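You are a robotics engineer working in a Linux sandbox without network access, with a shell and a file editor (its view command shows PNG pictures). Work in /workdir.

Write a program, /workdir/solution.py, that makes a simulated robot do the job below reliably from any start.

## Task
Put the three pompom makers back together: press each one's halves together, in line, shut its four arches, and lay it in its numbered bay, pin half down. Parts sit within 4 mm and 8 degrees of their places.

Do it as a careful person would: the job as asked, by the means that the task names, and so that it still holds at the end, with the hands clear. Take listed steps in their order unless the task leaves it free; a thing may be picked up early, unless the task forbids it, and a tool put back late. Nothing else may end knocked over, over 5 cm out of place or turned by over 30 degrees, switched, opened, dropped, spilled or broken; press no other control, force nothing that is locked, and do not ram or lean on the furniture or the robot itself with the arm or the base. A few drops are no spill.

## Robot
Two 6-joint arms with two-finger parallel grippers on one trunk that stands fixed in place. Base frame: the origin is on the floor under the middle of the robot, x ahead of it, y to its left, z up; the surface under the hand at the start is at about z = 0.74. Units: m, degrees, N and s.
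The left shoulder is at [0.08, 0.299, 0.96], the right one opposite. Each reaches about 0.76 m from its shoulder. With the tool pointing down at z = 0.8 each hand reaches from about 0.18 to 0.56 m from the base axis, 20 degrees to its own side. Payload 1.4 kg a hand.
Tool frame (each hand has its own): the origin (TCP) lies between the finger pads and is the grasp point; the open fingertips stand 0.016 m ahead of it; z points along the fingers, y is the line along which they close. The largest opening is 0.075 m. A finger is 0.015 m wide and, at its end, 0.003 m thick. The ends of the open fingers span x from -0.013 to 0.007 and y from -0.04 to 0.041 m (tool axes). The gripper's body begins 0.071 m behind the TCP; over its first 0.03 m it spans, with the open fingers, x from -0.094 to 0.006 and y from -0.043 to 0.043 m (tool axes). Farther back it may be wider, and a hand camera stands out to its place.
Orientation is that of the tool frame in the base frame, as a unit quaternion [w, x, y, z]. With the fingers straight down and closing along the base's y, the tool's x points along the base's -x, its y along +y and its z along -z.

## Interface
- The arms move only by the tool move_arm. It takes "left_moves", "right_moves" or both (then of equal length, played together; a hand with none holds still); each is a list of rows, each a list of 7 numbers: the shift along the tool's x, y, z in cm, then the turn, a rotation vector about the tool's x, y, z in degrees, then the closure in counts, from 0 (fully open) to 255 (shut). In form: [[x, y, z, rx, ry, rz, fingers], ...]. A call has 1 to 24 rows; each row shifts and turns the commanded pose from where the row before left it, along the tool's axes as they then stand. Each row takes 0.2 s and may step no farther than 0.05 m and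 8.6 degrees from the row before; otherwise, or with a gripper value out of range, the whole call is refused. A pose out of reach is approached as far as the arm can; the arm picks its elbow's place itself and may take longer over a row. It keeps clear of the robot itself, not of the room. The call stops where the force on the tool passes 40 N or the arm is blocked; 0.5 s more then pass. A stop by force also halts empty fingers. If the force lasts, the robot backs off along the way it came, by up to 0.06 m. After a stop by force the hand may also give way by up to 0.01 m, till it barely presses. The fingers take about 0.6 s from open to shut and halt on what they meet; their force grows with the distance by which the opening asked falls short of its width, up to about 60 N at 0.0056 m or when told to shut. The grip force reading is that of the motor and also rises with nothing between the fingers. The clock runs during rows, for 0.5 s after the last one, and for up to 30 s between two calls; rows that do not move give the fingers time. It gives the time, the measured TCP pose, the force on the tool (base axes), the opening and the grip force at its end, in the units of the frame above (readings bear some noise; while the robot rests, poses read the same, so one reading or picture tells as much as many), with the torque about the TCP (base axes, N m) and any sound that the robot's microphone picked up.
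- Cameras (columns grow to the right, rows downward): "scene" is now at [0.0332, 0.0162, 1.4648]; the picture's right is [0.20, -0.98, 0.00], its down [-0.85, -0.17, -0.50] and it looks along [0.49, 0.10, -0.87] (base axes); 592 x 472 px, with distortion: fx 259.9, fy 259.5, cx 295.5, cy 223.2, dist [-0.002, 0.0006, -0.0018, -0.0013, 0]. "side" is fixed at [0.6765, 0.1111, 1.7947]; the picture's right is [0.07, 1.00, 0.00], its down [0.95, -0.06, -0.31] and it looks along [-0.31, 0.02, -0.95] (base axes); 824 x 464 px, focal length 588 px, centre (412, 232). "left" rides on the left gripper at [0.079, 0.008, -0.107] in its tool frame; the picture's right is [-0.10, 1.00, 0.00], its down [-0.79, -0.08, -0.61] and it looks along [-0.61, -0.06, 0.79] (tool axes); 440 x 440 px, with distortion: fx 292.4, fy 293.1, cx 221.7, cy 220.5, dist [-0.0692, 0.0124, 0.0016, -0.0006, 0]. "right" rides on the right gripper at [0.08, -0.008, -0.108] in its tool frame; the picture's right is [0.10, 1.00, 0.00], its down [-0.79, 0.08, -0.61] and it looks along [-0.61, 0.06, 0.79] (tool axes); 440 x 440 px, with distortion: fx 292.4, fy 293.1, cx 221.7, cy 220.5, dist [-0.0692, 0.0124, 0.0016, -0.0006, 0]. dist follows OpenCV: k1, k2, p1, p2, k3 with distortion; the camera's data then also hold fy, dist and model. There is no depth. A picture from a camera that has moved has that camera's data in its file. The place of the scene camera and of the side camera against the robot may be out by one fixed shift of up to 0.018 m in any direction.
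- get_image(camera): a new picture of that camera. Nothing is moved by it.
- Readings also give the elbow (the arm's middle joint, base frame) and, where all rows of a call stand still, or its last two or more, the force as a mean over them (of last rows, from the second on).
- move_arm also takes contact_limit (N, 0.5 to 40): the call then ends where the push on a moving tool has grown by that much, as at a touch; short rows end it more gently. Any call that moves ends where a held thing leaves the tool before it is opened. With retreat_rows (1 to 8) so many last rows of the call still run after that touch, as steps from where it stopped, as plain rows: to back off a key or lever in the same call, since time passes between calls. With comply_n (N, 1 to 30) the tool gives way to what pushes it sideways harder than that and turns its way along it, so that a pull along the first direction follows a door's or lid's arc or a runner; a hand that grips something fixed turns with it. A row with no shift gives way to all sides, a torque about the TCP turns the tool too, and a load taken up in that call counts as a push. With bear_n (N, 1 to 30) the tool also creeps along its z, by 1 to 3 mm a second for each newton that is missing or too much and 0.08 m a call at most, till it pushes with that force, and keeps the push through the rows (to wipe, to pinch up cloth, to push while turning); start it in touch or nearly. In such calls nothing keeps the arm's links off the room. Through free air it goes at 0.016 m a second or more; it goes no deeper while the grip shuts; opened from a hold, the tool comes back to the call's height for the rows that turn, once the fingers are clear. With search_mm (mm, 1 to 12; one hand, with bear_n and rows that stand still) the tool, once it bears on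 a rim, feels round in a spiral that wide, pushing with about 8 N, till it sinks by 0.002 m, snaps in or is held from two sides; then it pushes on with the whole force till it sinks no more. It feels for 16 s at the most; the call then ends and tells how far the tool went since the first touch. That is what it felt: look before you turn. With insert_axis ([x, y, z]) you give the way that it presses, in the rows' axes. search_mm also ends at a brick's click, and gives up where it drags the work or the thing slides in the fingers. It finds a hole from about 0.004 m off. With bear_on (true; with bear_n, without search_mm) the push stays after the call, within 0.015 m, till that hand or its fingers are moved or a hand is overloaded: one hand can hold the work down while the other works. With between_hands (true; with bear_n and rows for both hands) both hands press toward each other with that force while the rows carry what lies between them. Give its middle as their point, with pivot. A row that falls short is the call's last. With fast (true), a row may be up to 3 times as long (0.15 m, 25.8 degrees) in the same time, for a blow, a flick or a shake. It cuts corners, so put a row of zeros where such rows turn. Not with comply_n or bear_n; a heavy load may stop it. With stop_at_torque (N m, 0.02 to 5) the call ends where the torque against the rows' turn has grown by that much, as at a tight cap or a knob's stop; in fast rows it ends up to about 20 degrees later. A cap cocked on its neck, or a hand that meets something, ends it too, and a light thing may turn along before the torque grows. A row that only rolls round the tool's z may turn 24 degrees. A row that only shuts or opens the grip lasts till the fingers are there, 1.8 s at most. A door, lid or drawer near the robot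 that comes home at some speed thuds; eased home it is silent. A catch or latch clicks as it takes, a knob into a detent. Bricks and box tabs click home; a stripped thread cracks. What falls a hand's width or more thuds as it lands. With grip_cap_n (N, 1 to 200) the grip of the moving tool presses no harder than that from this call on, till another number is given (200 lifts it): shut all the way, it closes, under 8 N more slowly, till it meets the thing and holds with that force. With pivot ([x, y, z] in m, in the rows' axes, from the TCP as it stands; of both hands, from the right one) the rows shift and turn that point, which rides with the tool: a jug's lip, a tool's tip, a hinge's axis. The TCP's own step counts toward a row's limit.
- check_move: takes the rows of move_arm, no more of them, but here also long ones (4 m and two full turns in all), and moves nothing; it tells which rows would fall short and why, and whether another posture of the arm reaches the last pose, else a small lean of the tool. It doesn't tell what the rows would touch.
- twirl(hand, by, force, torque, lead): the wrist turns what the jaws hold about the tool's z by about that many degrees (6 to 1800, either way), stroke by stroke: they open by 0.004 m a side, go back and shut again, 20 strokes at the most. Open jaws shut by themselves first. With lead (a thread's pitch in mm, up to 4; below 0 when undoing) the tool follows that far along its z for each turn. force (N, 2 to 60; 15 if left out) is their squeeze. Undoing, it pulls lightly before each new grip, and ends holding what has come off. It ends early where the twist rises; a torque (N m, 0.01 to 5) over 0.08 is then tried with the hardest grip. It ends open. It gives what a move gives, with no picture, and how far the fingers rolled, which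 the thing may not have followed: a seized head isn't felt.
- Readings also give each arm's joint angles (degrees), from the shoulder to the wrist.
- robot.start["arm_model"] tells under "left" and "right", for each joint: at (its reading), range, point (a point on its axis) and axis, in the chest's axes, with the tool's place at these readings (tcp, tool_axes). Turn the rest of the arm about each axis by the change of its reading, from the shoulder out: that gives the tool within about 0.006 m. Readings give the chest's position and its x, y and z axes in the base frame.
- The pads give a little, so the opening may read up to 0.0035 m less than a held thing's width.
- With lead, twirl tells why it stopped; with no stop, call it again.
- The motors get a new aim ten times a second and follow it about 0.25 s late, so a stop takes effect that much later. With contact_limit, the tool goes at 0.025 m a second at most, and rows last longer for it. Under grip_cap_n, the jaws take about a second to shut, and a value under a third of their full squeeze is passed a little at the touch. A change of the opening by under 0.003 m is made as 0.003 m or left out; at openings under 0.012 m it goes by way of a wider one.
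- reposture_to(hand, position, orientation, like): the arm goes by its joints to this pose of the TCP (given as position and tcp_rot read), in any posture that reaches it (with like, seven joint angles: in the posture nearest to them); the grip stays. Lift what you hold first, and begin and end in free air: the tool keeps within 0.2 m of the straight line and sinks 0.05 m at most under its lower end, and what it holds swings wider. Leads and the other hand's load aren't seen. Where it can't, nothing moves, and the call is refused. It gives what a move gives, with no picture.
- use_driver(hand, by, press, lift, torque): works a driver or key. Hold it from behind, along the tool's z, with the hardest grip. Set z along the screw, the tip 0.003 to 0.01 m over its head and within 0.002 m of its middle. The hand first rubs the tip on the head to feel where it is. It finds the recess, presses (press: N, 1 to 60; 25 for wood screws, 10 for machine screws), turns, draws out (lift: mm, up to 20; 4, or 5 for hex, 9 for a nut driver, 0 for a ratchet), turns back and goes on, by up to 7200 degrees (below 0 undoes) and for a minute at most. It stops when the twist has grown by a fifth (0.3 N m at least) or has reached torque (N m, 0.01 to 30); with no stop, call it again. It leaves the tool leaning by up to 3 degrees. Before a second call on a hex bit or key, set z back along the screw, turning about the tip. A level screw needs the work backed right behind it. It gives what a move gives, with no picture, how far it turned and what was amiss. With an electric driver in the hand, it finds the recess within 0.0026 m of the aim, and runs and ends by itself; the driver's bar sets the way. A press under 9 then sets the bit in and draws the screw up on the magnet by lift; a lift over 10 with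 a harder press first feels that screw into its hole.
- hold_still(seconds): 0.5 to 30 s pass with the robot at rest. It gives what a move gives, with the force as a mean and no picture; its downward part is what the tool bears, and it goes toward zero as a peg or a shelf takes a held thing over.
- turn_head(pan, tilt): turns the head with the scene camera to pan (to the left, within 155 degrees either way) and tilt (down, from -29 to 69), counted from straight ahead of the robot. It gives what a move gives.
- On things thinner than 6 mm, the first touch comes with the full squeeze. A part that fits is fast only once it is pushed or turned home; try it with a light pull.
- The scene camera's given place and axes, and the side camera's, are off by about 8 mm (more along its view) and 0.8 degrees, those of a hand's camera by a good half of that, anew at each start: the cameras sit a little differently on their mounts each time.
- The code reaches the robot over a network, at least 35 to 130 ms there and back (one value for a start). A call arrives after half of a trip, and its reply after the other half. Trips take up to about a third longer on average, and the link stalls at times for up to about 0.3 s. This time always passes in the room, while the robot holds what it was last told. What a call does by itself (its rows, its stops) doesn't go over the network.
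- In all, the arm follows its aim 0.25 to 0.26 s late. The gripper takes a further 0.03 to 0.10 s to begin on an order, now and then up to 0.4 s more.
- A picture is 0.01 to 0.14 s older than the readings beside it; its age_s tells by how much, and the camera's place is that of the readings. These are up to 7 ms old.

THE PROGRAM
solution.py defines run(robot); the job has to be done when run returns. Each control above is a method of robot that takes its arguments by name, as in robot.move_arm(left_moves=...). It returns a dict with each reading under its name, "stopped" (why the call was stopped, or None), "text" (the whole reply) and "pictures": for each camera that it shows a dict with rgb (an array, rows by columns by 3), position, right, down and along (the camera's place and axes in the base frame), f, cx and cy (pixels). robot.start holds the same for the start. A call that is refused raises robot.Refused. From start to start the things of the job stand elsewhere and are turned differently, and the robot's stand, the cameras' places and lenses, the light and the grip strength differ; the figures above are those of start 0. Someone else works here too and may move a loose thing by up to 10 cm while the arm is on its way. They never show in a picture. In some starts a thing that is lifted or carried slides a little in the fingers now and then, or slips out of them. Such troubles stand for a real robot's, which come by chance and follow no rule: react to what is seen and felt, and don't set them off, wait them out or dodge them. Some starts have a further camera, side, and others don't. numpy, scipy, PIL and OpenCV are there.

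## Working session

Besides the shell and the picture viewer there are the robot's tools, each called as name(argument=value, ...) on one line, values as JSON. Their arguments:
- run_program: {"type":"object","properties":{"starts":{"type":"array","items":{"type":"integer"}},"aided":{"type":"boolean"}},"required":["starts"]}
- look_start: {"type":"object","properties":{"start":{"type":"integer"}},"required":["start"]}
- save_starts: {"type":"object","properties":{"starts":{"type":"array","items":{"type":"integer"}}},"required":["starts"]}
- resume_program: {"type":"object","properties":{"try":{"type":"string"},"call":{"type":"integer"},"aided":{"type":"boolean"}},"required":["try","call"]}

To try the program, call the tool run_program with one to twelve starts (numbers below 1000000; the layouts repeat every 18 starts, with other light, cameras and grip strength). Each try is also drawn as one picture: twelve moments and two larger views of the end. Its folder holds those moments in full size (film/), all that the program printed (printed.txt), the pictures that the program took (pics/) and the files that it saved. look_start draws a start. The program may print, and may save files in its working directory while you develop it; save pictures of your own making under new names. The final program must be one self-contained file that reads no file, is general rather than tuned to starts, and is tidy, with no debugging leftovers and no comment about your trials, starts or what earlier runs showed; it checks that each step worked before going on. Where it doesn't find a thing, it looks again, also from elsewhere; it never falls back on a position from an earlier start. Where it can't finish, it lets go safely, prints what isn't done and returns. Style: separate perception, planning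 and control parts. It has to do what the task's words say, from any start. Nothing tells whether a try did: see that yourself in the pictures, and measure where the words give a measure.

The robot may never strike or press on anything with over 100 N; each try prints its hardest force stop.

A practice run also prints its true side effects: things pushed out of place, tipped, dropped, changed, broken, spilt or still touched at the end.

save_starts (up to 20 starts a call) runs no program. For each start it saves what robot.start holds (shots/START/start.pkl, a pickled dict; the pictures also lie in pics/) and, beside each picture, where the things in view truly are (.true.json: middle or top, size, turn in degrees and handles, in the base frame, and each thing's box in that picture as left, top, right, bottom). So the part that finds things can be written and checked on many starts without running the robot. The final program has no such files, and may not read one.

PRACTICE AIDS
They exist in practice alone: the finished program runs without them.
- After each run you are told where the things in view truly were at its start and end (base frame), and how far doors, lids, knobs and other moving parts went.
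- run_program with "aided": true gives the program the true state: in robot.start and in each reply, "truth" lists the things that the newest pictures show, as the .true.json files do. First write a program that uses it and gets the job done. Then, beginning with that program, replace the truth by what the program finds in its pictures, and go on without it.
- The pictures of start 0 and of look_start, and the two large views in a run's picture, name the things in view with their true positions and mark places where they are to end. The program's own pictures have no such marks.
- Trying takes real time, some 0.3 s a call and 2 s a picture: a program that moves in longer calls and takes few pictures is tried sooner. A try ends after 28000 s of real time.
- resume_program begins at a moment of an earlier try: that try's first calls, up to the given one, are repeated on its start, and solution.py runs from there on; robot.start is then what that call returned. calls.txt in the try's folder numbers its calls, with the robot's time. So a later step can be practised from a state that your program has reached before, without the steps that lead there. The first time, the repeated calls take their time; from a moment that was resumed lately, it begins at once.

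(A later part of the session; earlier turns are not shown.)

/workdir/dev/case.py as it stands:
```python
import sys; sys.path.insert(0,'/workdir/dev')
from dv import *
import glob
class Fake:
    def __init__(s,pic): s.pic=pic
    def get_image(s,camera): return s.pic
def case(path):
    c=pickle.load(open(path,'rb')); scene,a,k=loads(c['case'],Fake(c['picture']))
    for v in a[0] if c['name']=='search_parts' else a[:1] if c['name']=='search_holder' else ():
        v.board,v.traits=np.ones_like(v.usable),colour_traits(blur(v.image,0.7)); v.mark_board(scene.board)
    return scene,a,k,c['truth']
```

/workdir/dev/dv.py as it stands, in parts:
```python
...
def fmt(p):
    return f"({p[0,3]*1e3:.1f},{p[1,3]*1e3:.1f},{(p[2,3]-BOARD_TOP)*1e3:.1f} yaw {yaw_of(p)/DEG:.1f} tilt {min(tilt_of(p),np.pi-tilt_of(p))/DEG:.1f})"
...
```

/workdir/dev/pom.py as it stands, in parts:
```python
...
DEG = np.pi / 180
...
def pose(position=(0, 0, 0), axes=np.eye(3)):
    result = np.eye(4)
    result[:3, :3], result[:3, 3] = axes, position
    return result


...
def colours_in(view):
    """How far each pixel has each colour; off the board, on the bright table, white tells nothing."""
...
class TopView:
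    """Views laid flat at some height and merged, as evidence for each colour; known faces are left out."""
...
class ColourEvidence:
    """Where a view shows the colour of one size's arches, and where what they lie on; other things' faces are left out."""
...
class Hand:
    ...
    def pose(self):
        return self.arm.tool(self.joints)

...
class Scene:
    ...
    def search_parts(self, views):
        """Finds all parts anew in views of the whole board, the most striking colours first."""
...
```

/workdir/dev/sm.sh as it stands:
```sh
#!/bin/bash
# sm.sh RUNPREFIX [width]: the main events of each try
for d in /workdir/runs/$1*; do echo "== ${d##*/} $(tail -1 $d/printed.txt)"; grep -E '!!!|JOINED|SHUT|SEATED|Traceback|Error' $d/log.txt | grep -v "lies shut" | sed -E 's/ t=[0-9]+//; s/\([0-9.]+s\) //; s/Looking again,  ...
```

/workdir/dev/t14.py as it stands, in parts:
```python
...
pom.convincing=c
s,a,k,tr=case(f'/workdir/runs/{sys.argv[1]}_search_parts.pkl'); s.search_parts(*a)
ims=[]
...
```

```bash
cd /workdir; dev/sm.sh 034; cat dev/e12.py; grep -A8 SURVEY runs/034_start164/log.txt | cut -c1-150 | head -30
```

```text
== 034_start162 cpu 157 s, 457 calls, 927 s real, clock 904, rss 370 MB
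#144 SEATED 48 bay [2. 0.67 1. ] 1 tt0 [0, 0, 0, 0] [ 0. 0. 1. -1.]
#288 SEATED 38 bay [-2. -1. 1.] -1 tt0 [0, 0, 0, 0] [-0. 0. 1. 1.]
#440 SEATED 58 bay [1. 1. 1.] 0 tt0 [0, 0, 0, 0] [ 0. 0. 1. -1.]
== 034_start163 cpu 160 s, 440 calls, 959 s real, clock 888, rss 365 MB
#148 SEATED 38 bay [0. 1.67 1. ] -1 tt0 [0, 0, 0, 0] [0. 0. 1. 1.]
#287 SEATED 48 bay [2. 1.33 1. ] -1 tt0 [0, 0, 0, 0] [ 0. -0.33 1. 1. ]
#421 SEATED 58 bay [0. 0.67 1. ] -1 tt0 [0, 0, 0, 0] [0. 0. 1. 0.]
== 034_start164 cpu 255 s, 512 calls, 1193 s real, clock 1086, rss 370 MB
#19 !!! not all parts were found.
#35 !!! not all parts were found.
#198 SEATED 38 bay [2. 1. 1.] 0 tt0 [0, 0, 0, 0] [ 0. -0.33 1. -1. ]
#337 SEATED 48 bay [1. 0.67 1. ] -1 tt0 [0, 0, 0, 0] [0. 0. 1. 0.]
#495 SEATED 58 bay [-0. 0. 1.] 0 tt0 [0, 0, 0, 0] [0. 0. 1. 0.]
== 034_start166 cpu 198 s, 524 calls, 1121 s real, clock 1006, rss 364 MB
#166 SEATED 48 bay [2. 1.67 1. ] -1 tt0 [0, 0, 0, 0] [0. 0.33 1. 1. ]
#347 SEATED 38 bay [ 0. -1. 1.] 0 tt0 [0, 0, 0, 0] [0. 0.33 1. 1. ]
#505 SEATED 58 bay [-1. 0. 1.] -1 tt0 [0, 0, 0, 0] [0. 0. 1. 1.]
== 034_start168 cpu 171 s, 498 calls, 1023 s real, clock 950, rss 341 MB
#163 SEATED 38 bay [0. 2. 1.] 0 tt0 [0, 0, 0, 0] [0. 0. 1. 0.]
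#329 SEATED 48 bay [2. 2.67 1. ] -1 tt0 [0, 0, 0, 0] [0. 0. 1. 0.]
#480 SEATED 58 bay [2. 0.33 1. ] -1 tt0 [0, 0, 0, 0] [0. 0. 1. 0.]
== 034_start169 cpu 161 s, 466 calls, 939 s real, clock 886, rss 351 MB
#160 SEATED 38 bay [-1. 1. 1.] -1 tt0 [0, 0, 0, 0] [0. 0. 1. 1.]
#301 SEATED 48 bay [1. 1. 1.] 0 tt0 [0, 0, 0, 0] [0. 0.33 1. 0. ]
#448 SEATED 58 bay [1. 0.67 1. ] 1 tt0 [0, 0, 0, 0] [ 0. 0. 1. -1.]
import glob,re,sys,collections,numpy as np
R=collections.defaultdict(list)
for d in sorted(sum((glob.glob('/workdir/runs/'+p) for p in sys.argv[1:]),[])):
    try: L=open(d+'/log.txt').read().split('\n')
    except OSError: continue
    for l in L:
        m=re.search(r'ROUTE m\d+ .*(left|right) cost',l)
        if m: side=m[1][0]
        m=re.search(r'over \(.*rel \[(.*?)\|.*true bay \[(.*?)\]',l)
        if m: est,tru=np.array(m[1].split(),float),np.array(m[2].split(),float)
        m=re.search(r'SEATED (\d+) (FAILED )?\S+ \[(.*?)\|.*bay \[(.*?)\] \S+ tt(\d+)',l)
        if m:
            f=np.array(m[4].split(),float); e=np.array(m[3].split(),float)
            R[int(m[1])].append((d[-3:],side,est,tru,f,int(m[5]),bool(m[2]),e))
for z in (38,48,58):
    v=R[z]; ok=[x for x in v if x[5]<4]
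    print(z,len(v),'final true mean',np.mean([x[4] for x in ok],0).round(2),'sd',np.std([x[4] for x in ok],0).round(2),'y values',sorted(collections.Counter(round(x[4][1],1) for x in ok).items()))
    for s in 'lr':
        w=[x for x in ok if x[1]==s]
        if w: print('   ',s,len(w),'hover est-true',np.mean([x[2]-x[3] for x in w],0).round(2),'final-hover true',np.mean([x[4]-x[3] for x in w],0).round(2),np.std([x[4]-x[3] for x in w],0).round(2),'check est-true',np.mean([x[7]-x[4] for x in w],0).round(2),np.std([x[7]-x[4] for x in w],0).round(2))
    print('    bad',[(x[0],x[1],x[2][:2].tolist(),x[3][:2].tolist(),x[4].tolist(),x[5]) for x in v if x[5]>=4])
#19 t=48 SURVEY (67.1s) 98 fits [0.82, 0.82, 0.89, 0.93, 0.85, 0.85, 0.8, 0.8, 0.86, 0.86, 0.95, 0.77, 0.77, 0.96, 0.8, 0.81, 0.88, 0.85, 0.67, 0.75, 
#19 t=48     H (484.1,-77.8,-1.6 yaw 0.5 tilt 0.9) [] lm3 chi 2.2/0.9 err [ 4.1   5.18 -1.6 ] 0 tt0
#19 t=48     p58 (393.1,208.3,16.1 yaw 172.9 tilt 0.9) [168. 170.] lm1 chi 1.8/0.0 err [3.13 2.26 0.06] -1 tt0
#19 t=48     s58 (342.6,-373.9,0.5 yaw 7.6 tilt 2.3) [170. 169.] lm1 chi 1.9/0.0 err [ 3.62 -5.91  0.48] -0 tt0
#19 t=48     p48 (416.4,300.8,15.9 yaw 18.2 tilt 0.3) [170. 168.] lm1 chi 0.3/0.0 err [ 7.4   1.84 -0.14] 0 tt0
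#19 t=48     s48 (308.9,-107.0,0.4 yaw 59.6 tilt 0.7) [169. 168.] lm1 chi 1.0/0.0 err [6.86 0.96 0.39] 1 tt0
#19 t=48     p38 (378.2,117.8,16.8 yaw 15.6 tilt 0.6) [172. 168.] lm1 chi 0.7/0.0 err [8.2  1.81 0.77] -0 tt0
#19 t=48 !!! Looking again, because not all parts were found.
#25 t=91  holder True (3.8s) 0.81[22.7 -13.3 -17.6 | 3.7 -1.2 3.7] ; 0.86[-3.0 -6.2 14.1 | -1.4 -6.1 -1.3] ; 0.30[-0.3 -8.4 -14.5 | -11.2 5.5 -6.1] ; 
--
#35 t=120 SURVEY (27.7s) 75 fits [0.94, 0.89, 0.84, 0.84, 0.95, 0.96, 0.96, 0.88, 0.77, 0.75, 0.59, 0.69, 0.76, 0.76, 0.56, 0.6, 0.64, 0.62, 0.87, 0.8
#35 t=120     H (486.2,-82.3,-2.8 yaw 0.2 tilt 0.9) [] lm7 chi 2.3/1.1 err [ 6.17  0.69 -2.83] 0 tt0
#35 t=120     p58 (391.9,205.9,16.7 yaw 173.2 tilt 0.4) [168. 170.] lm2 chi 0.6/0.5 err [ 1.88 -0.09  0.71] -1 tt0
#35 t=120     s58 (339.1,-369.9,1.1 yaw 7.9 tilt 2.0) [170. 169.] lm2 chi 1.7/0.3 err [ 0.06 -1.92  1.11] -0 tt0
#35 t=120     p48 (415.0,301.9,15.4 yaw 18.2 tilt 0.2) [170. 168.] lm2 chi 0.2/0.2 err [ 5.99  2.94 -0.58] 0 tt0
#35 t=120     s48 (305.5,-107.2,0.5 yaw 59.5 tilt 0.5) [169. 168.] lm2 chi 0.6/0.5 err [3.54 0.79 0.45] 0 tt0
#35 t=120     p38 (378.8,119.5,10.5 yaw 15.3 tilt 1.9) [172. 168.] lm2 chi 2.2/0.4 err [ 8.78  3.47 -5.54] -1 tt0
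#35 t=120 !!! Looking again, because not all parts were found.
#41 t=157  holder True (3.0s) 0.91[-0.9 -0.7 6.2 | -0.7 -3.3 -0.2] ; 0.39[6.0 -7.8 -11.9 | -11.6 -1.3 -7.0] ; 0.50[-7.1 -6.0 -12.0 | -7.4 9.5 -3.0] ; 
--
#51 t=184 SURVEY (4.5s) 9 fits [0.93, 0.89, 0.84, 0.84, 0.94, 0.96, 0.76, 0.79, 0.87]
#51 t=184     H (487.6,-77.1,-5.2 yaw 0.4 tilt 0.8) [] lm11 chi 2.9/0.5 err [ 7.64  5.93 -5.23] 0 tt0
#51 t=184     p58 (390.5,208.0,16.9 yaw 173.8 tilt 0.3) [168. 170.] lm3 chi 0.6/0.3 err [0.46 1.96 0.91] -0 tt0
#51 t=184     s58 (340.8,-370.0,0.9 yaw 8.3 tilt 2.6) [170. 169.] lm3 chi 2.4/0.2 err [ 1.79 -2.01  0.88] 0 tt0
#51 t=184     p48 (417.0,300.9,15.1 yaw 18.1 tilt 0.4) [170. 168.] lm3 chi 0.6/0.5 err [ 7.96  1.86 -0.88] 0 tt0
#51 t=184     s48 (306.1,-107.5,0.6 yaw 59.1 tilt 0.4) [169. 168.] lm3 chi 0.8/0.5 err [4.12 0.46 0.63] 0 tt0
#51 t=184     p38 (376.9,118.4,15.9 yaw 15.5 tilt 0.7) [172. 168.] lm3 chi 1.0/0.5 err [ 6.92  2.38 -0.12] -1 tt0
#51 t=184     s38 (379.0,-528.6,-1.5 yaw 124.5 tilt 6.9) [166. 175.] lm1 chi 8.8/0.0 err [-0.63 -2.24  0.52] -0 tt5
#51 t=184 BENCH 38 (1.5s) 3.9 (351.0,106.0,16.0 yaw -70.0 tilt 0.0) ((58, 'pin'),)
--
```

```bash
cd /workdir/dev; export OMP_NUM_THREADS=1; cat > t16.py <<'EOF'
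"""Why is a sighting near a point refused?  t16.py case x y"""
from case import *
import pom
P=np.array([float(sys.argv[2]),float(sys.argv[3])])
_s=pom.sight; _c=pom.convincing; on=[False]
def sight(top,name,guess,*a,**k):
    on[0]=np.linalg.norm(guess.pose[:2,3]-P)<0.03
    if on[0]: print(name,fmt(guess.pose),(guess.angles/DEG).round())
    r=_s(top,name,guess,*a,**k); return r
pom.sight=sight
_b=ColourEvidence.bears_out
def b(self,fit):
    r=_b(self,fit)
    if on[0]: print('      ',round(fit.agreement,2),fmt(fit.body.pose),(fit.body.angles/DEG).round(),'colour',r,'view',views.index(self.view))
    return r
ColourEvidence.bears_out=b
_f=TopView.find_parts
def f(self,size,*a):
    r=_f(self,size,*a)
    if size==38: print([(round(x[0],2),round(x[1]*1e3),round(x[2]*1e3)) for x in r])
    return r
TopView.find_parts=f
s,a,k,tr=case(f'/workdir/runs/{sys.argv[1]}_search_parts.pkl'); views=a[0]; print(fmt(s.board)); s.search_parts(*a)
ims=[]
for v in views[-2:]:
    c=colours_in(v); ims.append(np.vstack([(v.image*(0.5+0.5*(v.usable*v.clear_of_fingers)[...,None]))[::-1,::-1,::-1],255*np.dstack([c['white'],c['grey'],c['brown']])[::-1,::-1]]))
cv2.imwrite(f'/workdir/tmp/x{sys.argv[1][-3:]}.jpg',np.uint8(np.hstack(ims).clip(0,255)))
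EOF
python t16.py 034_start164/c019 0.38 -0.526 > ../tmp/a.txt & python t16.py 034_start164/c035 0.38 -0.526 > ../tmp/b.txt; wait; cat ../tmp/a.txt ../tmp/b.txt | cut -c1-260; python -c "
import cv2,numpy as np
cv2.imwrite('/workdir/tmp/x.jpg',np.hstack([cv2.imread(f'/workdir/tmp/x{n}.jpg') for n in ('019','035')]))"
```

```text
(376.0,-94.0,0.0 yaw 0.0 tilt 0.0)
[(0.48, 378, 120), (0.25, 358, 106), (0.25, 354, -480), (0.22, 432, 132), (0.21, 378, -532), (0.19, 324, 106), (0.16, 330, -468), (0.16, 298, 92), (0.16, 454, 148), (0.15, 334, -416), (0.14, 498, 176), (0.13, 344, -502)]
(38, 'pin') (378.0,-532.0,16.0 yaw 120.0 tilt 0.0) [169. 169.]
       0.86 (376.3,-532.0,20.4 yaw 121.0 tilt 3.5) [169. 167.] colour True view 5
(38, 'socket') (378.0,-532.0,0.0 yaw 120.0 tilt 0.0) [169. 169.]
       0.84 (377.2,-532.7,3.5 yaw 118.8 tilt 4.3) [172. 173.] colour True view 5
[(0.48, 378, 120), (0.3, 362, 102), (0.25, 392, -506), (0.25, 354, -480), (0.22, 432, 132), (0.22, 382, -528), (0.22, 382, -484), (0.19, 388, 98), (0.19, 422, 102), (0.19, 324, 106), (0.18, 342, 140), (0.18, 366, -502)]
(38, 'maker') (392.0,-506.0,16.0 yaw 0.0 tilt 0.0) [140. 110. 140. 110.]
       0.58 (402.6,-522.2,-1.0 yaw -7.7 tilt 10.9) [140. 117. 140. 116.] colour False view 4
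       0.93 (403.6,-514.8,-1.1 yaw -4.7 tilt 9.2) [135. 110. 130. 111.] colour False view 5
(38, 'pin') (392.0,-506.0,16.0 yaw 0.0 tilt 0.0) [140. 110.]
       0.45 (392.2,-506.1,15.6 yaw -8.9 tilt 3.8) [137. 120.] colour False view 4
(38, 'socket') (392.0,-506.0,0.0 yaw 0.0 tilt 0.0) [140. 110.]
       0.84 (392.7,-509.6,4.7 yaw -14.7 tilt 4.6) [140. 125.] colour True view 4
(376.0,-94.0,0.0 yaw 0.0 tilt 0.0)
[(0.49, 374, 118), (0.24, 350, -478), (0.24, 354, 104), (0.22, 376, -530), (0.21, 428, 130), (0.19, 320, 106), (0.18, 454, 146), (0.16, 296, 92), (0.16, 328, -464), (0.14, 330, -412), (0.14, 482, 136), (0.14, 522, -66)]
(38, 'pin') (376.0,-530.0,16.0 yaw 120.0 tilt 0.0) [169. 169.]
       0.87 (374.1,-528.7,19.0 yaw 121.5 tilt 4.2) [169. 167.] colour True view 5
(38, 'socket') (376.0,-530.0,0.0 yaw 120.0 tilt 0.0) [169. 169.]
       0.85 (373.8,-528.9,2.6 yaw 118.3 tilt 6.2) [173. 174.] colour True view 5
[(0.49, 372, 116), (0.26, 356, 98), (0.25, 390, -510), (0.24, 350, -478), (0.23, 384, -486), (0.22, 376, -530), (0.21, 428, 130), (0.2, 420, 104), (0.19, 388, 98), (0.19, 320, 106), (0.18, 328, 132), (0.18, 366, -502)]
(38, 'maker') (390.0,-510.0,16.0 yaw 170.0 tilt 0.0) [120. 170. 120. 170.]
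       0.93 (400.0,-518.0,-1.3 yaw 161.7 tilt 9.8) [124. 170. 124. 173.] colour True view 5
       0.87 (398.0,-523.1,3.1 yaw 166.1 tilt 9.9) [122. 170. 122. 170.] colour False view 4
(38, 'pin') (390.0,-510.0,16.0 yaw 170.0 tilt 0.0) [120. 170.]
       0.9 (387.0,-512.7,19.1 yaw 162.5 tilt 4.5) [128. 166.] colour False view 5
       0.81 (390.4,-515.8,10.7 yaw 157.7 tilt 3.9) [133. 171.] colour False view 4
(38, 'socket') (390.0,-510.0,0.0 yaw 170.0 tilt 0.0) [120. 170.]
       0.88 (389.0,-513.8,1.2 yaw 160.5 tilt 4.8) [130. 166.] colour False view 5
       0.87 (389.8,-513.6,1.2 yaw 158.4 tilt 3.5) [132. 170.] colour False view 4
(38, 'maker') (376.0,-530.0,16.0 yaw 120.0 tilt 0.0) [170.  50. 170.  50.]
       0.93 (387.0,-535.1,-3.9 yaw 117.1 tilt 11.4) [168.  49. 168.  51.] colour True view 5
(38, 'pin') (376.0,-530.0,16.0 yaw 120.0 tilt 0.0) [170.  50.]
       0.89 (373.7,-528.1,18.6 yaw 122.0 tilt 6.0) [169.  49.] colour True view 5
(38, 'socket') (376.0,-530.0,0.0 yaw 120.0 tilt 0.0) [170.  50.]
       0.88 (373.3,-529.4,1.5 yaw 116.6 tilt 6.8) [175.  49.] colour True view 5
```

View /workdir/tmp/x.jpg

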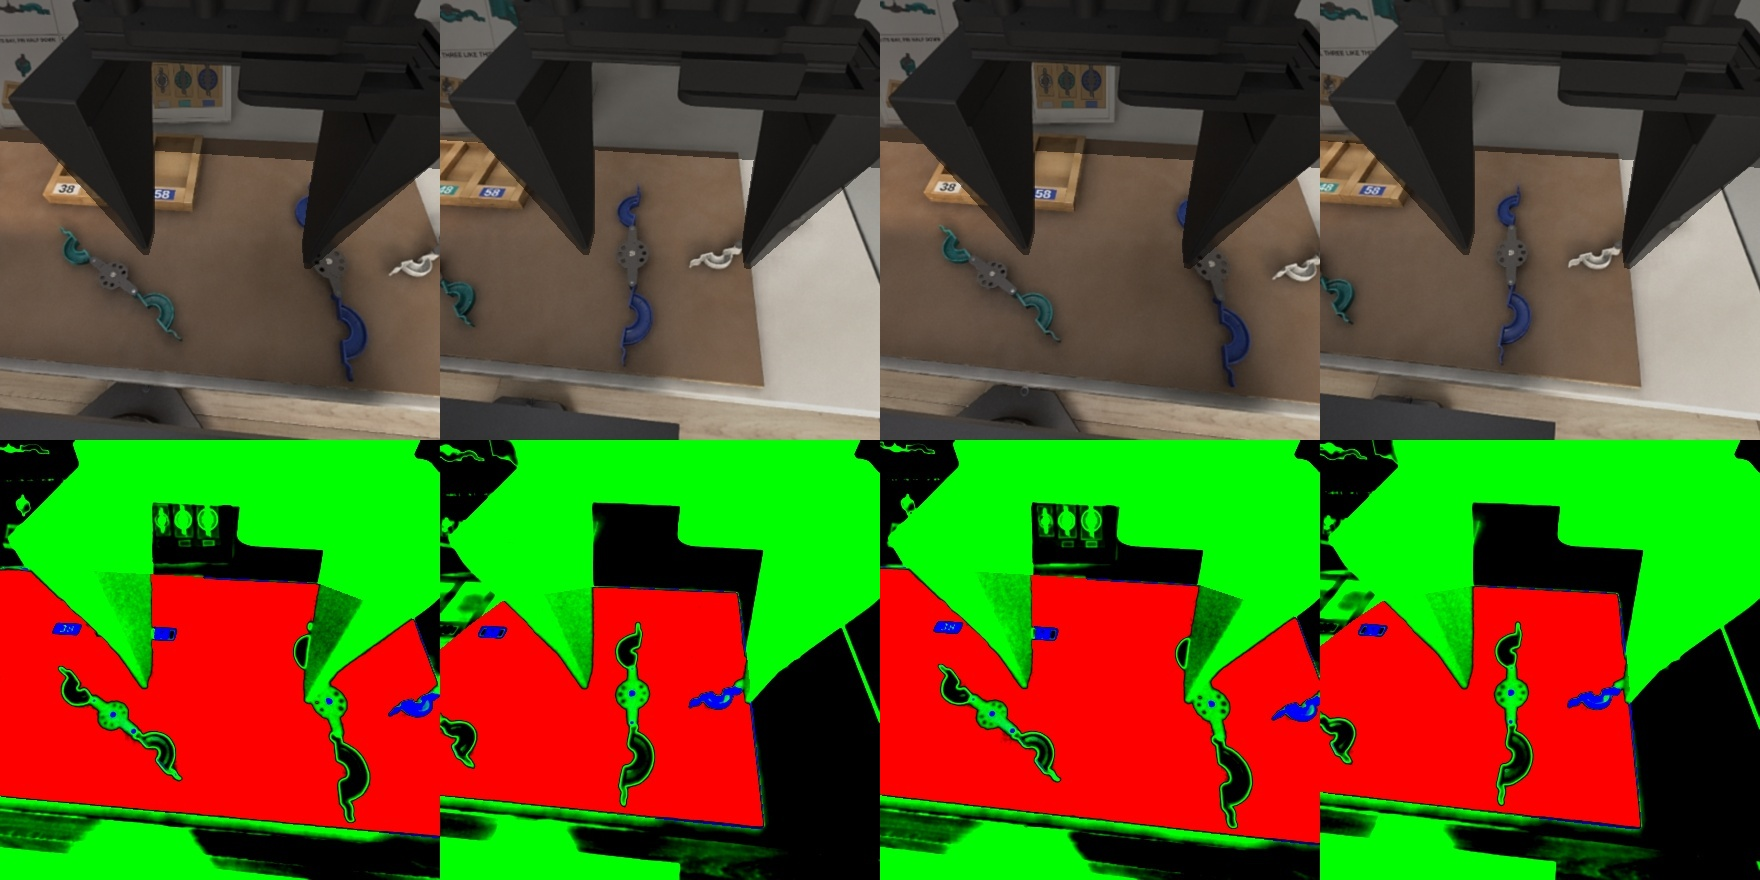

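```bash
cd /workdir; wc -l src/*.py; cat src/8_job.py
```

```text
   126 src/0_head.py
   253 src/1_shapes.py
   303 src/2_fit.py
   261 src/3_find.py
   188 src/4_calib.py
   203 src/5_control.py
   340 src/6_plan.py
   197 src/7_scene.py
   361 src/8_job.py
  2232 total


# =============================================================================================
# The job
# =============================================================================================

SURVEY_STATIONS = (0.0, 0.16, 0.33)
HEAD_POSES = ((0, 55), (25, 55), (-25, 55), (0, 65), (0, 40))       # pan and tilt in degrees
PRESS_FORCES, LATCHING_FORCE, LATCHED_WITHIN = (24, 29), 50, 1.2 * MM
MAX_SETBACKS, MAX_SETBACKS_IN_A_ROW = 20, 8


@dataclass(frozen=True)
class Fitting:
    """How a part goes home: lined up at some height within some play along x and y, and sent a little beyond; it may stay this short."""
    hover: float
    play: tuple
    beyond: float
    short: float


PIN_FIT = Fitting(13 * MM, (0.8 * MM, 0.8 * MM), 2 * MM, 6 * MM)
BAY_FIT = Fitting(20 * MM, (1.4 * MM, 0.9 * MM), 5 * MM, 2.4 * MM)


class Job:
    def __init__(self, robot):
        self.robot = robot
        self.hands = left, right = [Hand(robot, side) for side in SIDES]
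        left.partner, right.partner = right, left
        self.scene, self.swept, self.seated = Scene(self.hands), set(), set()
        self.things = self.scene.things
        self.begun = dict.fromkeys(SIZES, 0)
        self.setbacks_in_a_row, self.chance = 0, np.random.default_rng(0)

    def whim(self, count):
        return self.chance.random(count) * np.clip(0.5 * (self.setbacks_in_a_row - 1), 0, 3)

    def planner(self):
        return Planner(self.hands, self.scene.board, self.things, self.whim)

    # ----- Looking round

    def get_ready(self):
        """Clears the head's view, lets each camera see its own fingers, and finds the board."""
        for hand in self.hands:
            hand.open()
            hand.park()
            self.scene.see_fingers(hand)
        for pan, tilt in HEAD_POSES:
            self.robot.turn_head(pan=pan, tilt=tilt)
            self.scene.see_board(self.robot.get_image(camera="scene")["pictures"]["scene"])
            if self.scene.board is not None:
                return
        raise Setback("the board was not found")

    def survey(self):
        """Looks the whole board over with both hands' cameras."""
        views, holder_seen = [], False
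        first = min(self.hands, key=lambda hand: hand.parked)
        first.partner.park()
        for hand, outward in product((first, first.partner), SURVEY_STATIONS):
            hand.open()
            hand.go(survey_pose(hand, self.scene.board, outward, self.whim))
            views.append(self.scene.look(hand))
            if outward < SURVEY_STATIONS[-1]:
                holder_seen |= self.scene.search_holder(views[-1])
        if not holder_seen:
            raise Setback("the holder was not found")
        self.scene.search_parts(views)
        self.seated = {size for size in self.seated if self.in_bay(size, (9 * MM, 9 * MM, 6 * MM), 10 * DEG)}

    def in_bay(self, size, within, askew):
        maker = self.things.get((size, "maker"))
        if not maker or not is_shut(maker):
            return False
        offset = bay_offset(self.things[HOLDER].pose, maker, size)
        return (np.abs(offset[:3]) < within).all() and np.abs(offset[3:]).max() < askew

    # ----- Taking and setting down

    def take(self, name, transfer):
        """Grips a part under the camera's eye and lifts it."""
        hand, hold = transfer.hand, transfer.hold
        hand.partner.park()
        hand.open()
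        hand.go(self.things[name].pose @ transfer.grip @ FAR_LOOK)
        body = self.scene.locate(hand, name, 0.03)
        if name[1] == "maker" and is_shut(body) and not company(self.things, name):
            self.squeeze_rings(name, transfer)
        place = self.approach(name, transfer)
        grip = place @ transfer.grip
        hand.move(grip, step=4 * MM)
        hand.nudge(grip, 1.2 * MM)
        hand.shut(hold.force)
        if abs(hand.gap - hold.width) > 3.5 * MM:
            raise Setback(f"the grip on the {title(name)} failed")
        hand.load = Load(name, self.scene.remove(name).at(inverse(hand.pose) @ place), hand.gap, hand.pose)
        hand.move(raised(hand.pose, (transfer.path[0] - place)[2, 3]), step=0.01)
        self.scene.see_load(hand)

    def approach(self, name, transfer):
        """Measures a part from close by, brings the fingers just short of their grip, and gives the part's place."""
        hand = transfer.hand
        hand.move(settled(self.things[name].pose) @ transfer.grip @ NEAR_LOOK, step=0.015)
        hand.open()
        place = settled(self.scene.locate(hand, name).pose)
        hand.open(transfer.hold.opening)
        hand.move(place @ transfer.grip @ JUST_SHORT, step=0.01)
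        hand.nudge(place @ transfer.grip @ JUST_SHORT, slack=2)
        return place

    def squeeze_rings(self, name, transfer):
        """Pinches all four arches at once; they are only as narrow as the ring when they are latched."""
        hand, hold = transfer.hand, replace(transfer.hold, opening=transfer.hold.opening + 8 * MM)
        grip = self.approach(name, replace(transfer, hold=hold)) @ transfer.grip
        hand.move(grip, raised(grip, -hold.plunge), step=4 * MM)
        self.scene.calibration.forget(name)
        hand.shut(hold.force)
        if hand.gap > hold.width + LATCHED_WITHIN:
            for force in (LATCHING_FORCE, hold.force):
                hand.open(hold.opening)
                hand.shut(force)
        if hand.gap > hold.width + LATCHED_WITHIN:
            self.swept.discard(name[0])
            raise Setback(f"the arches of the {title(name)} are not shut")
        self.things[name] = Body(self.things[name].mesh, self.things[name].pose, np.zeros(4))
        hand.open(hold.opening)
        hand.move(grip, step=5 * MM)

    def release(self, hand):
        """Lets go of the load where it is and draws the hand back."""
        self.things[hand.load.name] = hand.carried
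        hand.move(hand.pose, touching=True)
        hand.open(hand.gap + 15 * MM)
        hand.move(raised(hand.pose, 0.05), step=0.01)
        hand.open()

    def set_down(self, hand, place):
        name = hand.load.name
        hand.move(raised(hand.holding_at(place), 8 * MM), step=0.01)
        hand.move(raised(hand.holding_at(place), -4 * MM), step=3 * MM, touching=True)
        self.release(hand)
        self.scene.locate(hand, name)

    def fetch(self, name, goal, base=None):
        """Gets a part into a hand with a grip that suits the goal, setting it down on the way if need be."""
        for _ in range(3):
            transfer = self.planner().route(name, goal, base)
            self.take(name, transfer)
            if transfer.final:
                return transfer
            self.deliver(transfer)
        raise Setback(f"no good grip on the {title(name)} was found")

    def deliver(self, transfer):
        hand = transfer.hand
        hand.move(*hand.holding_at(transfer.path[1:-1]))
        self.scene.see_load(hand)
        self.set_down(hand, transfer.path[-1])

    def lower_onto(self, hand, base, seat, fitting):
        """Lines the load up over its seat on the base and lowers it home."""
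        def holding(height):
            return raised(hand.holding_at(home), height)

        home = levelled(self.things[base].pose) @ seat
        hand.move(holding(fitting.hover + 15 * MM), holding(fitting.hover + 2 * MM), step=0.01)
        for leniency in np.r_[1, 1, np.linspace(1, 2, 10)]:
            home = self.scene.see_over(hand, base) @ seat
            offset = difference(home, hand.carried.pose)
            if hand.arm.reach(holding(0))[ELBOW] < LEAST_BEND + 5 * DEG:
                break
            if np.abs(offset[3:]).max() > 3 * DEG * leniency or np.abs(offset[:3] - (0, 0, fitting.hover)).max() > 8 * MM * leniency:
                hand.move(holding(fitting.hover + 2 * MM), step=0.01)
            elif np.linalg.norm(offset[:2] @ home[:2, :2] / fitting.play) > leniency:
                hand.nudge(pose((0, 0, fitting.hover) - offset[:3]) @ hand.pose, 0.4 * MM, slack=3)
            else:
                hand.move(raised(hand.pose, -offset[2] - fitting.beyond), step=2 * MM, touching=True)
                if (hand.carried.pose - home)[2, 3] < fitting.short * np.sqrt(leniency) or "snap" in hand.heard:
                    return
                hand.move(raised(hand.pose, fitting.hover), holding(fitting.hover + 2 * MM), step=4 * MM)
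        raise Setback(f"the {title(hand.load.name)} does not go home on the {title(base)}")

    # ----- The three steps for each maker

    def join(self, size):
        """Sets the socket half on the pin, presses it home, and lifts it to see that the pin half comes along."""
        pin, socket = (size, "pin"), (size, "socket")
        stacked = socket in company(self.things, pin)
        transfer = self.fetch(socket, levelled(self.things[pin].pose), pin)
        hand = transfer.hand
        self.things[pin] = self.things[pin].facing(yaw_of(transfer.path[-1]))
        way = hand.holding_at(transfer.path[1:-1])
        beside = outlook(hand, way[-1], self.things[pin])
        hand.move(*way[:-1], beside)
        presses = 0
        while not (presses or stacked) or self.scene.still_lies(hand, pin):
            if presses == 3:
                raise Setback(f"the halves of the {title((size, 'maker'))} do not hold together")
            self.scene.locate(hand, pin, 0.03)
            self.lower_onto(hand, pin, np.eye(4), PIN_FIT)
            self.scene.calibration.forget(pin)
            hand.load.rest = hand.pose
            for force in PRESS_FORCES:
                hand.bear_down(force, hand.load.body.pose[:3, 3])
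                if "snap" in hand.heard:
                    break
            hand.move(raised(hand.load.rest, 25 * MM), step=5 * MM)
            hand.move(beside, step=0.01)
            presses += 1
        lower = self.scene.remove(pin)
        maker = joined(size, lower, hand.carried)
        hand.load = replace(hand.load, name=(size, "maker"), body=maker.at(hand.load.body.pose))
        self.scene.joined.add(size)
        self.scene.see_load(hand)
        hand.move(way[-1], step=0.015)
        self.set_down(hand, levelled(lower.pose))

    def shut(self, size):
        """Sweeps both ends shut, and once more, a little farther, where an arch still stands open."""
        name = size, "maker"
        self.things[name] = self.things[name].facing(BENCH_YAW)
        sweepers = self.hands
        for last_angle in SWEEP_END * np.array([1, 1.6, 2.2]):
            leans = self.planner().leans_at(size, levelled(self.things[name].pose))
            places = self.stand_by(name, leans)
            for hand in sweepers:
                self.sweep(hand, size, places, leans, last_angle)
            self.scene.calibration.forget(name)
            self.things[name] = Body(part_mesh(size, "maker"), places[hand], np.full(4, 5 * DEG))
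            hand.partner.park()
            gaps = self.scene.locate(hand, name, swing=0.2).angles.reshape(2, 2).max(0)
            sweepers = [hand for hand in self.hands if gaps[SWEPT_END[hand.side]] > 13 * DEG]
            if not sweepers:
                break
        if not is_shut(self.things[name]):
            raise Setback(f"the arches of the {title(name)} are not shut")
        self.swept.add(size)

    def stand_by(self, name, leans):
        """Brings both hands, fingers shut, over a maker; gives its place as each hand sees it."""
        seen = {}
        for hand in sorted(self.hands, key=lambda hand: hand.parked):
            hand.shut(20)
            hand.go(levelled(self.things[name].pose) @ HUB_TOP @ leans[hand.side] @ HUB_LOOK)
            place = self.scene.locate(hand, name, 0.03).pose
            seen[hand] = inverse(hand.pose) @ place
        return {hand: levelled(hand.pose @ seen[hand]) for hand in self.hands}

    @staticmethod
    def sweep(hand, size, places, leans, last_angle):
        """The hand pushes the two arches of its end round their hinge, while its partner holds the hub down."""
        def at(angle):
            return places[hand] @ sweep_point(size, hand.side, angle) @ leans[hand.side]

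        helper, start = hand.partner, hand.pose
        hub = places[helper] @ HUB_TOP @ leans[helper.side]
        helper.move(raised(hub, 15 * MM), step=0.015)
        helper.nudge(raised(hub, 15 * MM), slack=2)
        helper.move(raised(hub, -2 * MM), step=3 * MM, touching=True)
        helper.bear_down(10)
        hand.move(raised(at(SWEEP_START), 0.04))
        hand.move(at(SWEEP_START), step=0.01, touching=True)
        hand.move(*map(at, np.linspace(SWEEP_START, 20 * DEG, 21)[1:]), step=0.015, touching=True)
        hand.move(*map(at, np.linspace(20 * DEG, last_angle, 7)[1:]), touching=True)
        hand.move(at(25 * DEG), raised(at(25 * DEG), 0.04), start, step=0.01)
        helper.move(raised(hub, 20 * MM), hub @ HUB_LOOK, step=0.015)

    def seat(self, size):
        """Lays the maker in its bay and looks whether it lies there."""
        name = size, "maker"
        transfer = self.fetch(name, bay_pose(self.things[HOLDER].pose, size), HOLDER)
        hand = transfer.hand
        flipped = abs(wrap(yaw_of(transfer.path[-1]) - yaw_of(self.things[HOLDER].pose))) > np.pi / 2
        way = hand.holding_at(transfer.path[1:-1])
        hand.move(*way[:-2], ahead_of(way[-1], -65 * MM, up=15 * MM))
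        self.scene.locate(hand, HOLDER, 0.03)
        hand.move(way[-1])
        self.lower_onto(hand, HOLDER, bay_pose(np.eye(4), size) @ turn(z=np.pi * flipped), BAY_FIT)
        self.release(hand)
        self.scene.locate(hand, name, 4 * MM)
        if not self.in_bay(size, (7 * MM, 5 * MM, 3.5 * MM), 5 * DEG):
            raise Setback(f"the {title(name)} does not lie in its bay")
        self.seated.add(size)

    def finish_one(self):
        """Takes the maker that is easiest now through all the steps that it still needs."""
        todo = [size for size in SIZES if size not in self.seated]
        at_hand = [size for size in todo if (size, "maker") in self.things or {(size, "pin"), (size, "socket")} <= set(self.things)]
        if not at_hand or at_hand != todo and self.setbacks_in_a_row < 3:
            raise Setback("not all parts were found")
        for size in self.swept.intersection(at_hand):
            if (size, "maker") in self.things and is_shut(self.things[size, "maker"]):
                return self.seat(size)
        for size in at_hand:
            if (size, "pin") in self.things and (size, "socket") in company(self.things, (size, "pin")):
                return self.join(size)
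        planner = self.planner()
        size, bench = min(((size, planner.bench(size)) for size in at_hand), key=lambda entry: entry[1].cost + self.begun[entry[0]])
        if not np.isfinite(bench.cost):
            raise Setback("there is no room to work")
        self.begun[size] += 1
        for name in bench.blockers:
            self.deliver(self.fetch(name, self.planner().aside(name, apply(bench.place, sweep_zone(size)))))
        lower = (size, "maker") if (size, "maker") in self.things else (size, "pin")
        if np.abs(difference(levelled(self.things[lower].facing(BENCH_YAW).pose), bench.place)).max() > 1e-3:
            self.deliver(self.fetch(lower, bench.place))
        if lower[1] == "pin":
            self.join(size)
        self.shut(size)
        self.seat(size)

    # ----- Setbacks

    def let_go(self, hand):
        """Puts back what the hand holds and brings the hand clear."""
        if hand.load:
            hand.move(raised(hand.pose, max(0.0, BOARD_TOP + 0.075 - hand.pose[2, 3])), step=0.01)
            hand.go(raised(hand.load.rest, 0.05))
            hand.move(hand.load.rest, step=4 * MM, touching=True)
            self.release(hand)
        if hand.gap > 3 * MM and hand.closure == 255:
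            hand.open(hand.gap + 15 * MM)
        hand.move(raised(hand.pose, max(0.0, BOARD_TOP + 0.09 - hand.pose[2, 3])), step=0.01)
        hand.park()
        hand.open()

    def clear_hands(self):
        for hand in self.hands:
            for attempt in range(6):
                try:
                    self.let_go(hand)
                    break
                except Exception as trouble:
                    print(f"While letting go: {trouble}.")
                    if attempt >= 3:
                        hand.load = None

    def run(self):
        setbacks = 0
        while setbacks < MAX_SETBACKS and self.setbacks_in_a_row < MAX_SETBACKS_IN_A_ROW:
            try:
                if self.scene.board is None:
                    self.get_ready()
                self.survey()
                if len(self.seated) == len(SIZES):
                    break
                self.finish_one()
                self.setbacks_in_a_row = 0
            except Exception as trouble:        # whatever went wrong, the hands let go and the job starts from a fresh look
                print(f"Looking again, because {trouble}.")
                setbacks, self.setbacks_in_a_row = setbacks + 1, self.setbacks_in_a_row + 1
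                self.clear_hands()
        self.clear_hands()
        for size in SIZES:
            print(f"The {title((size, 'maker'))} " + ("lies shut in its bay." if size in self.seated else "is NOT done."))


def run(robot):
    Job(robot).run()
```

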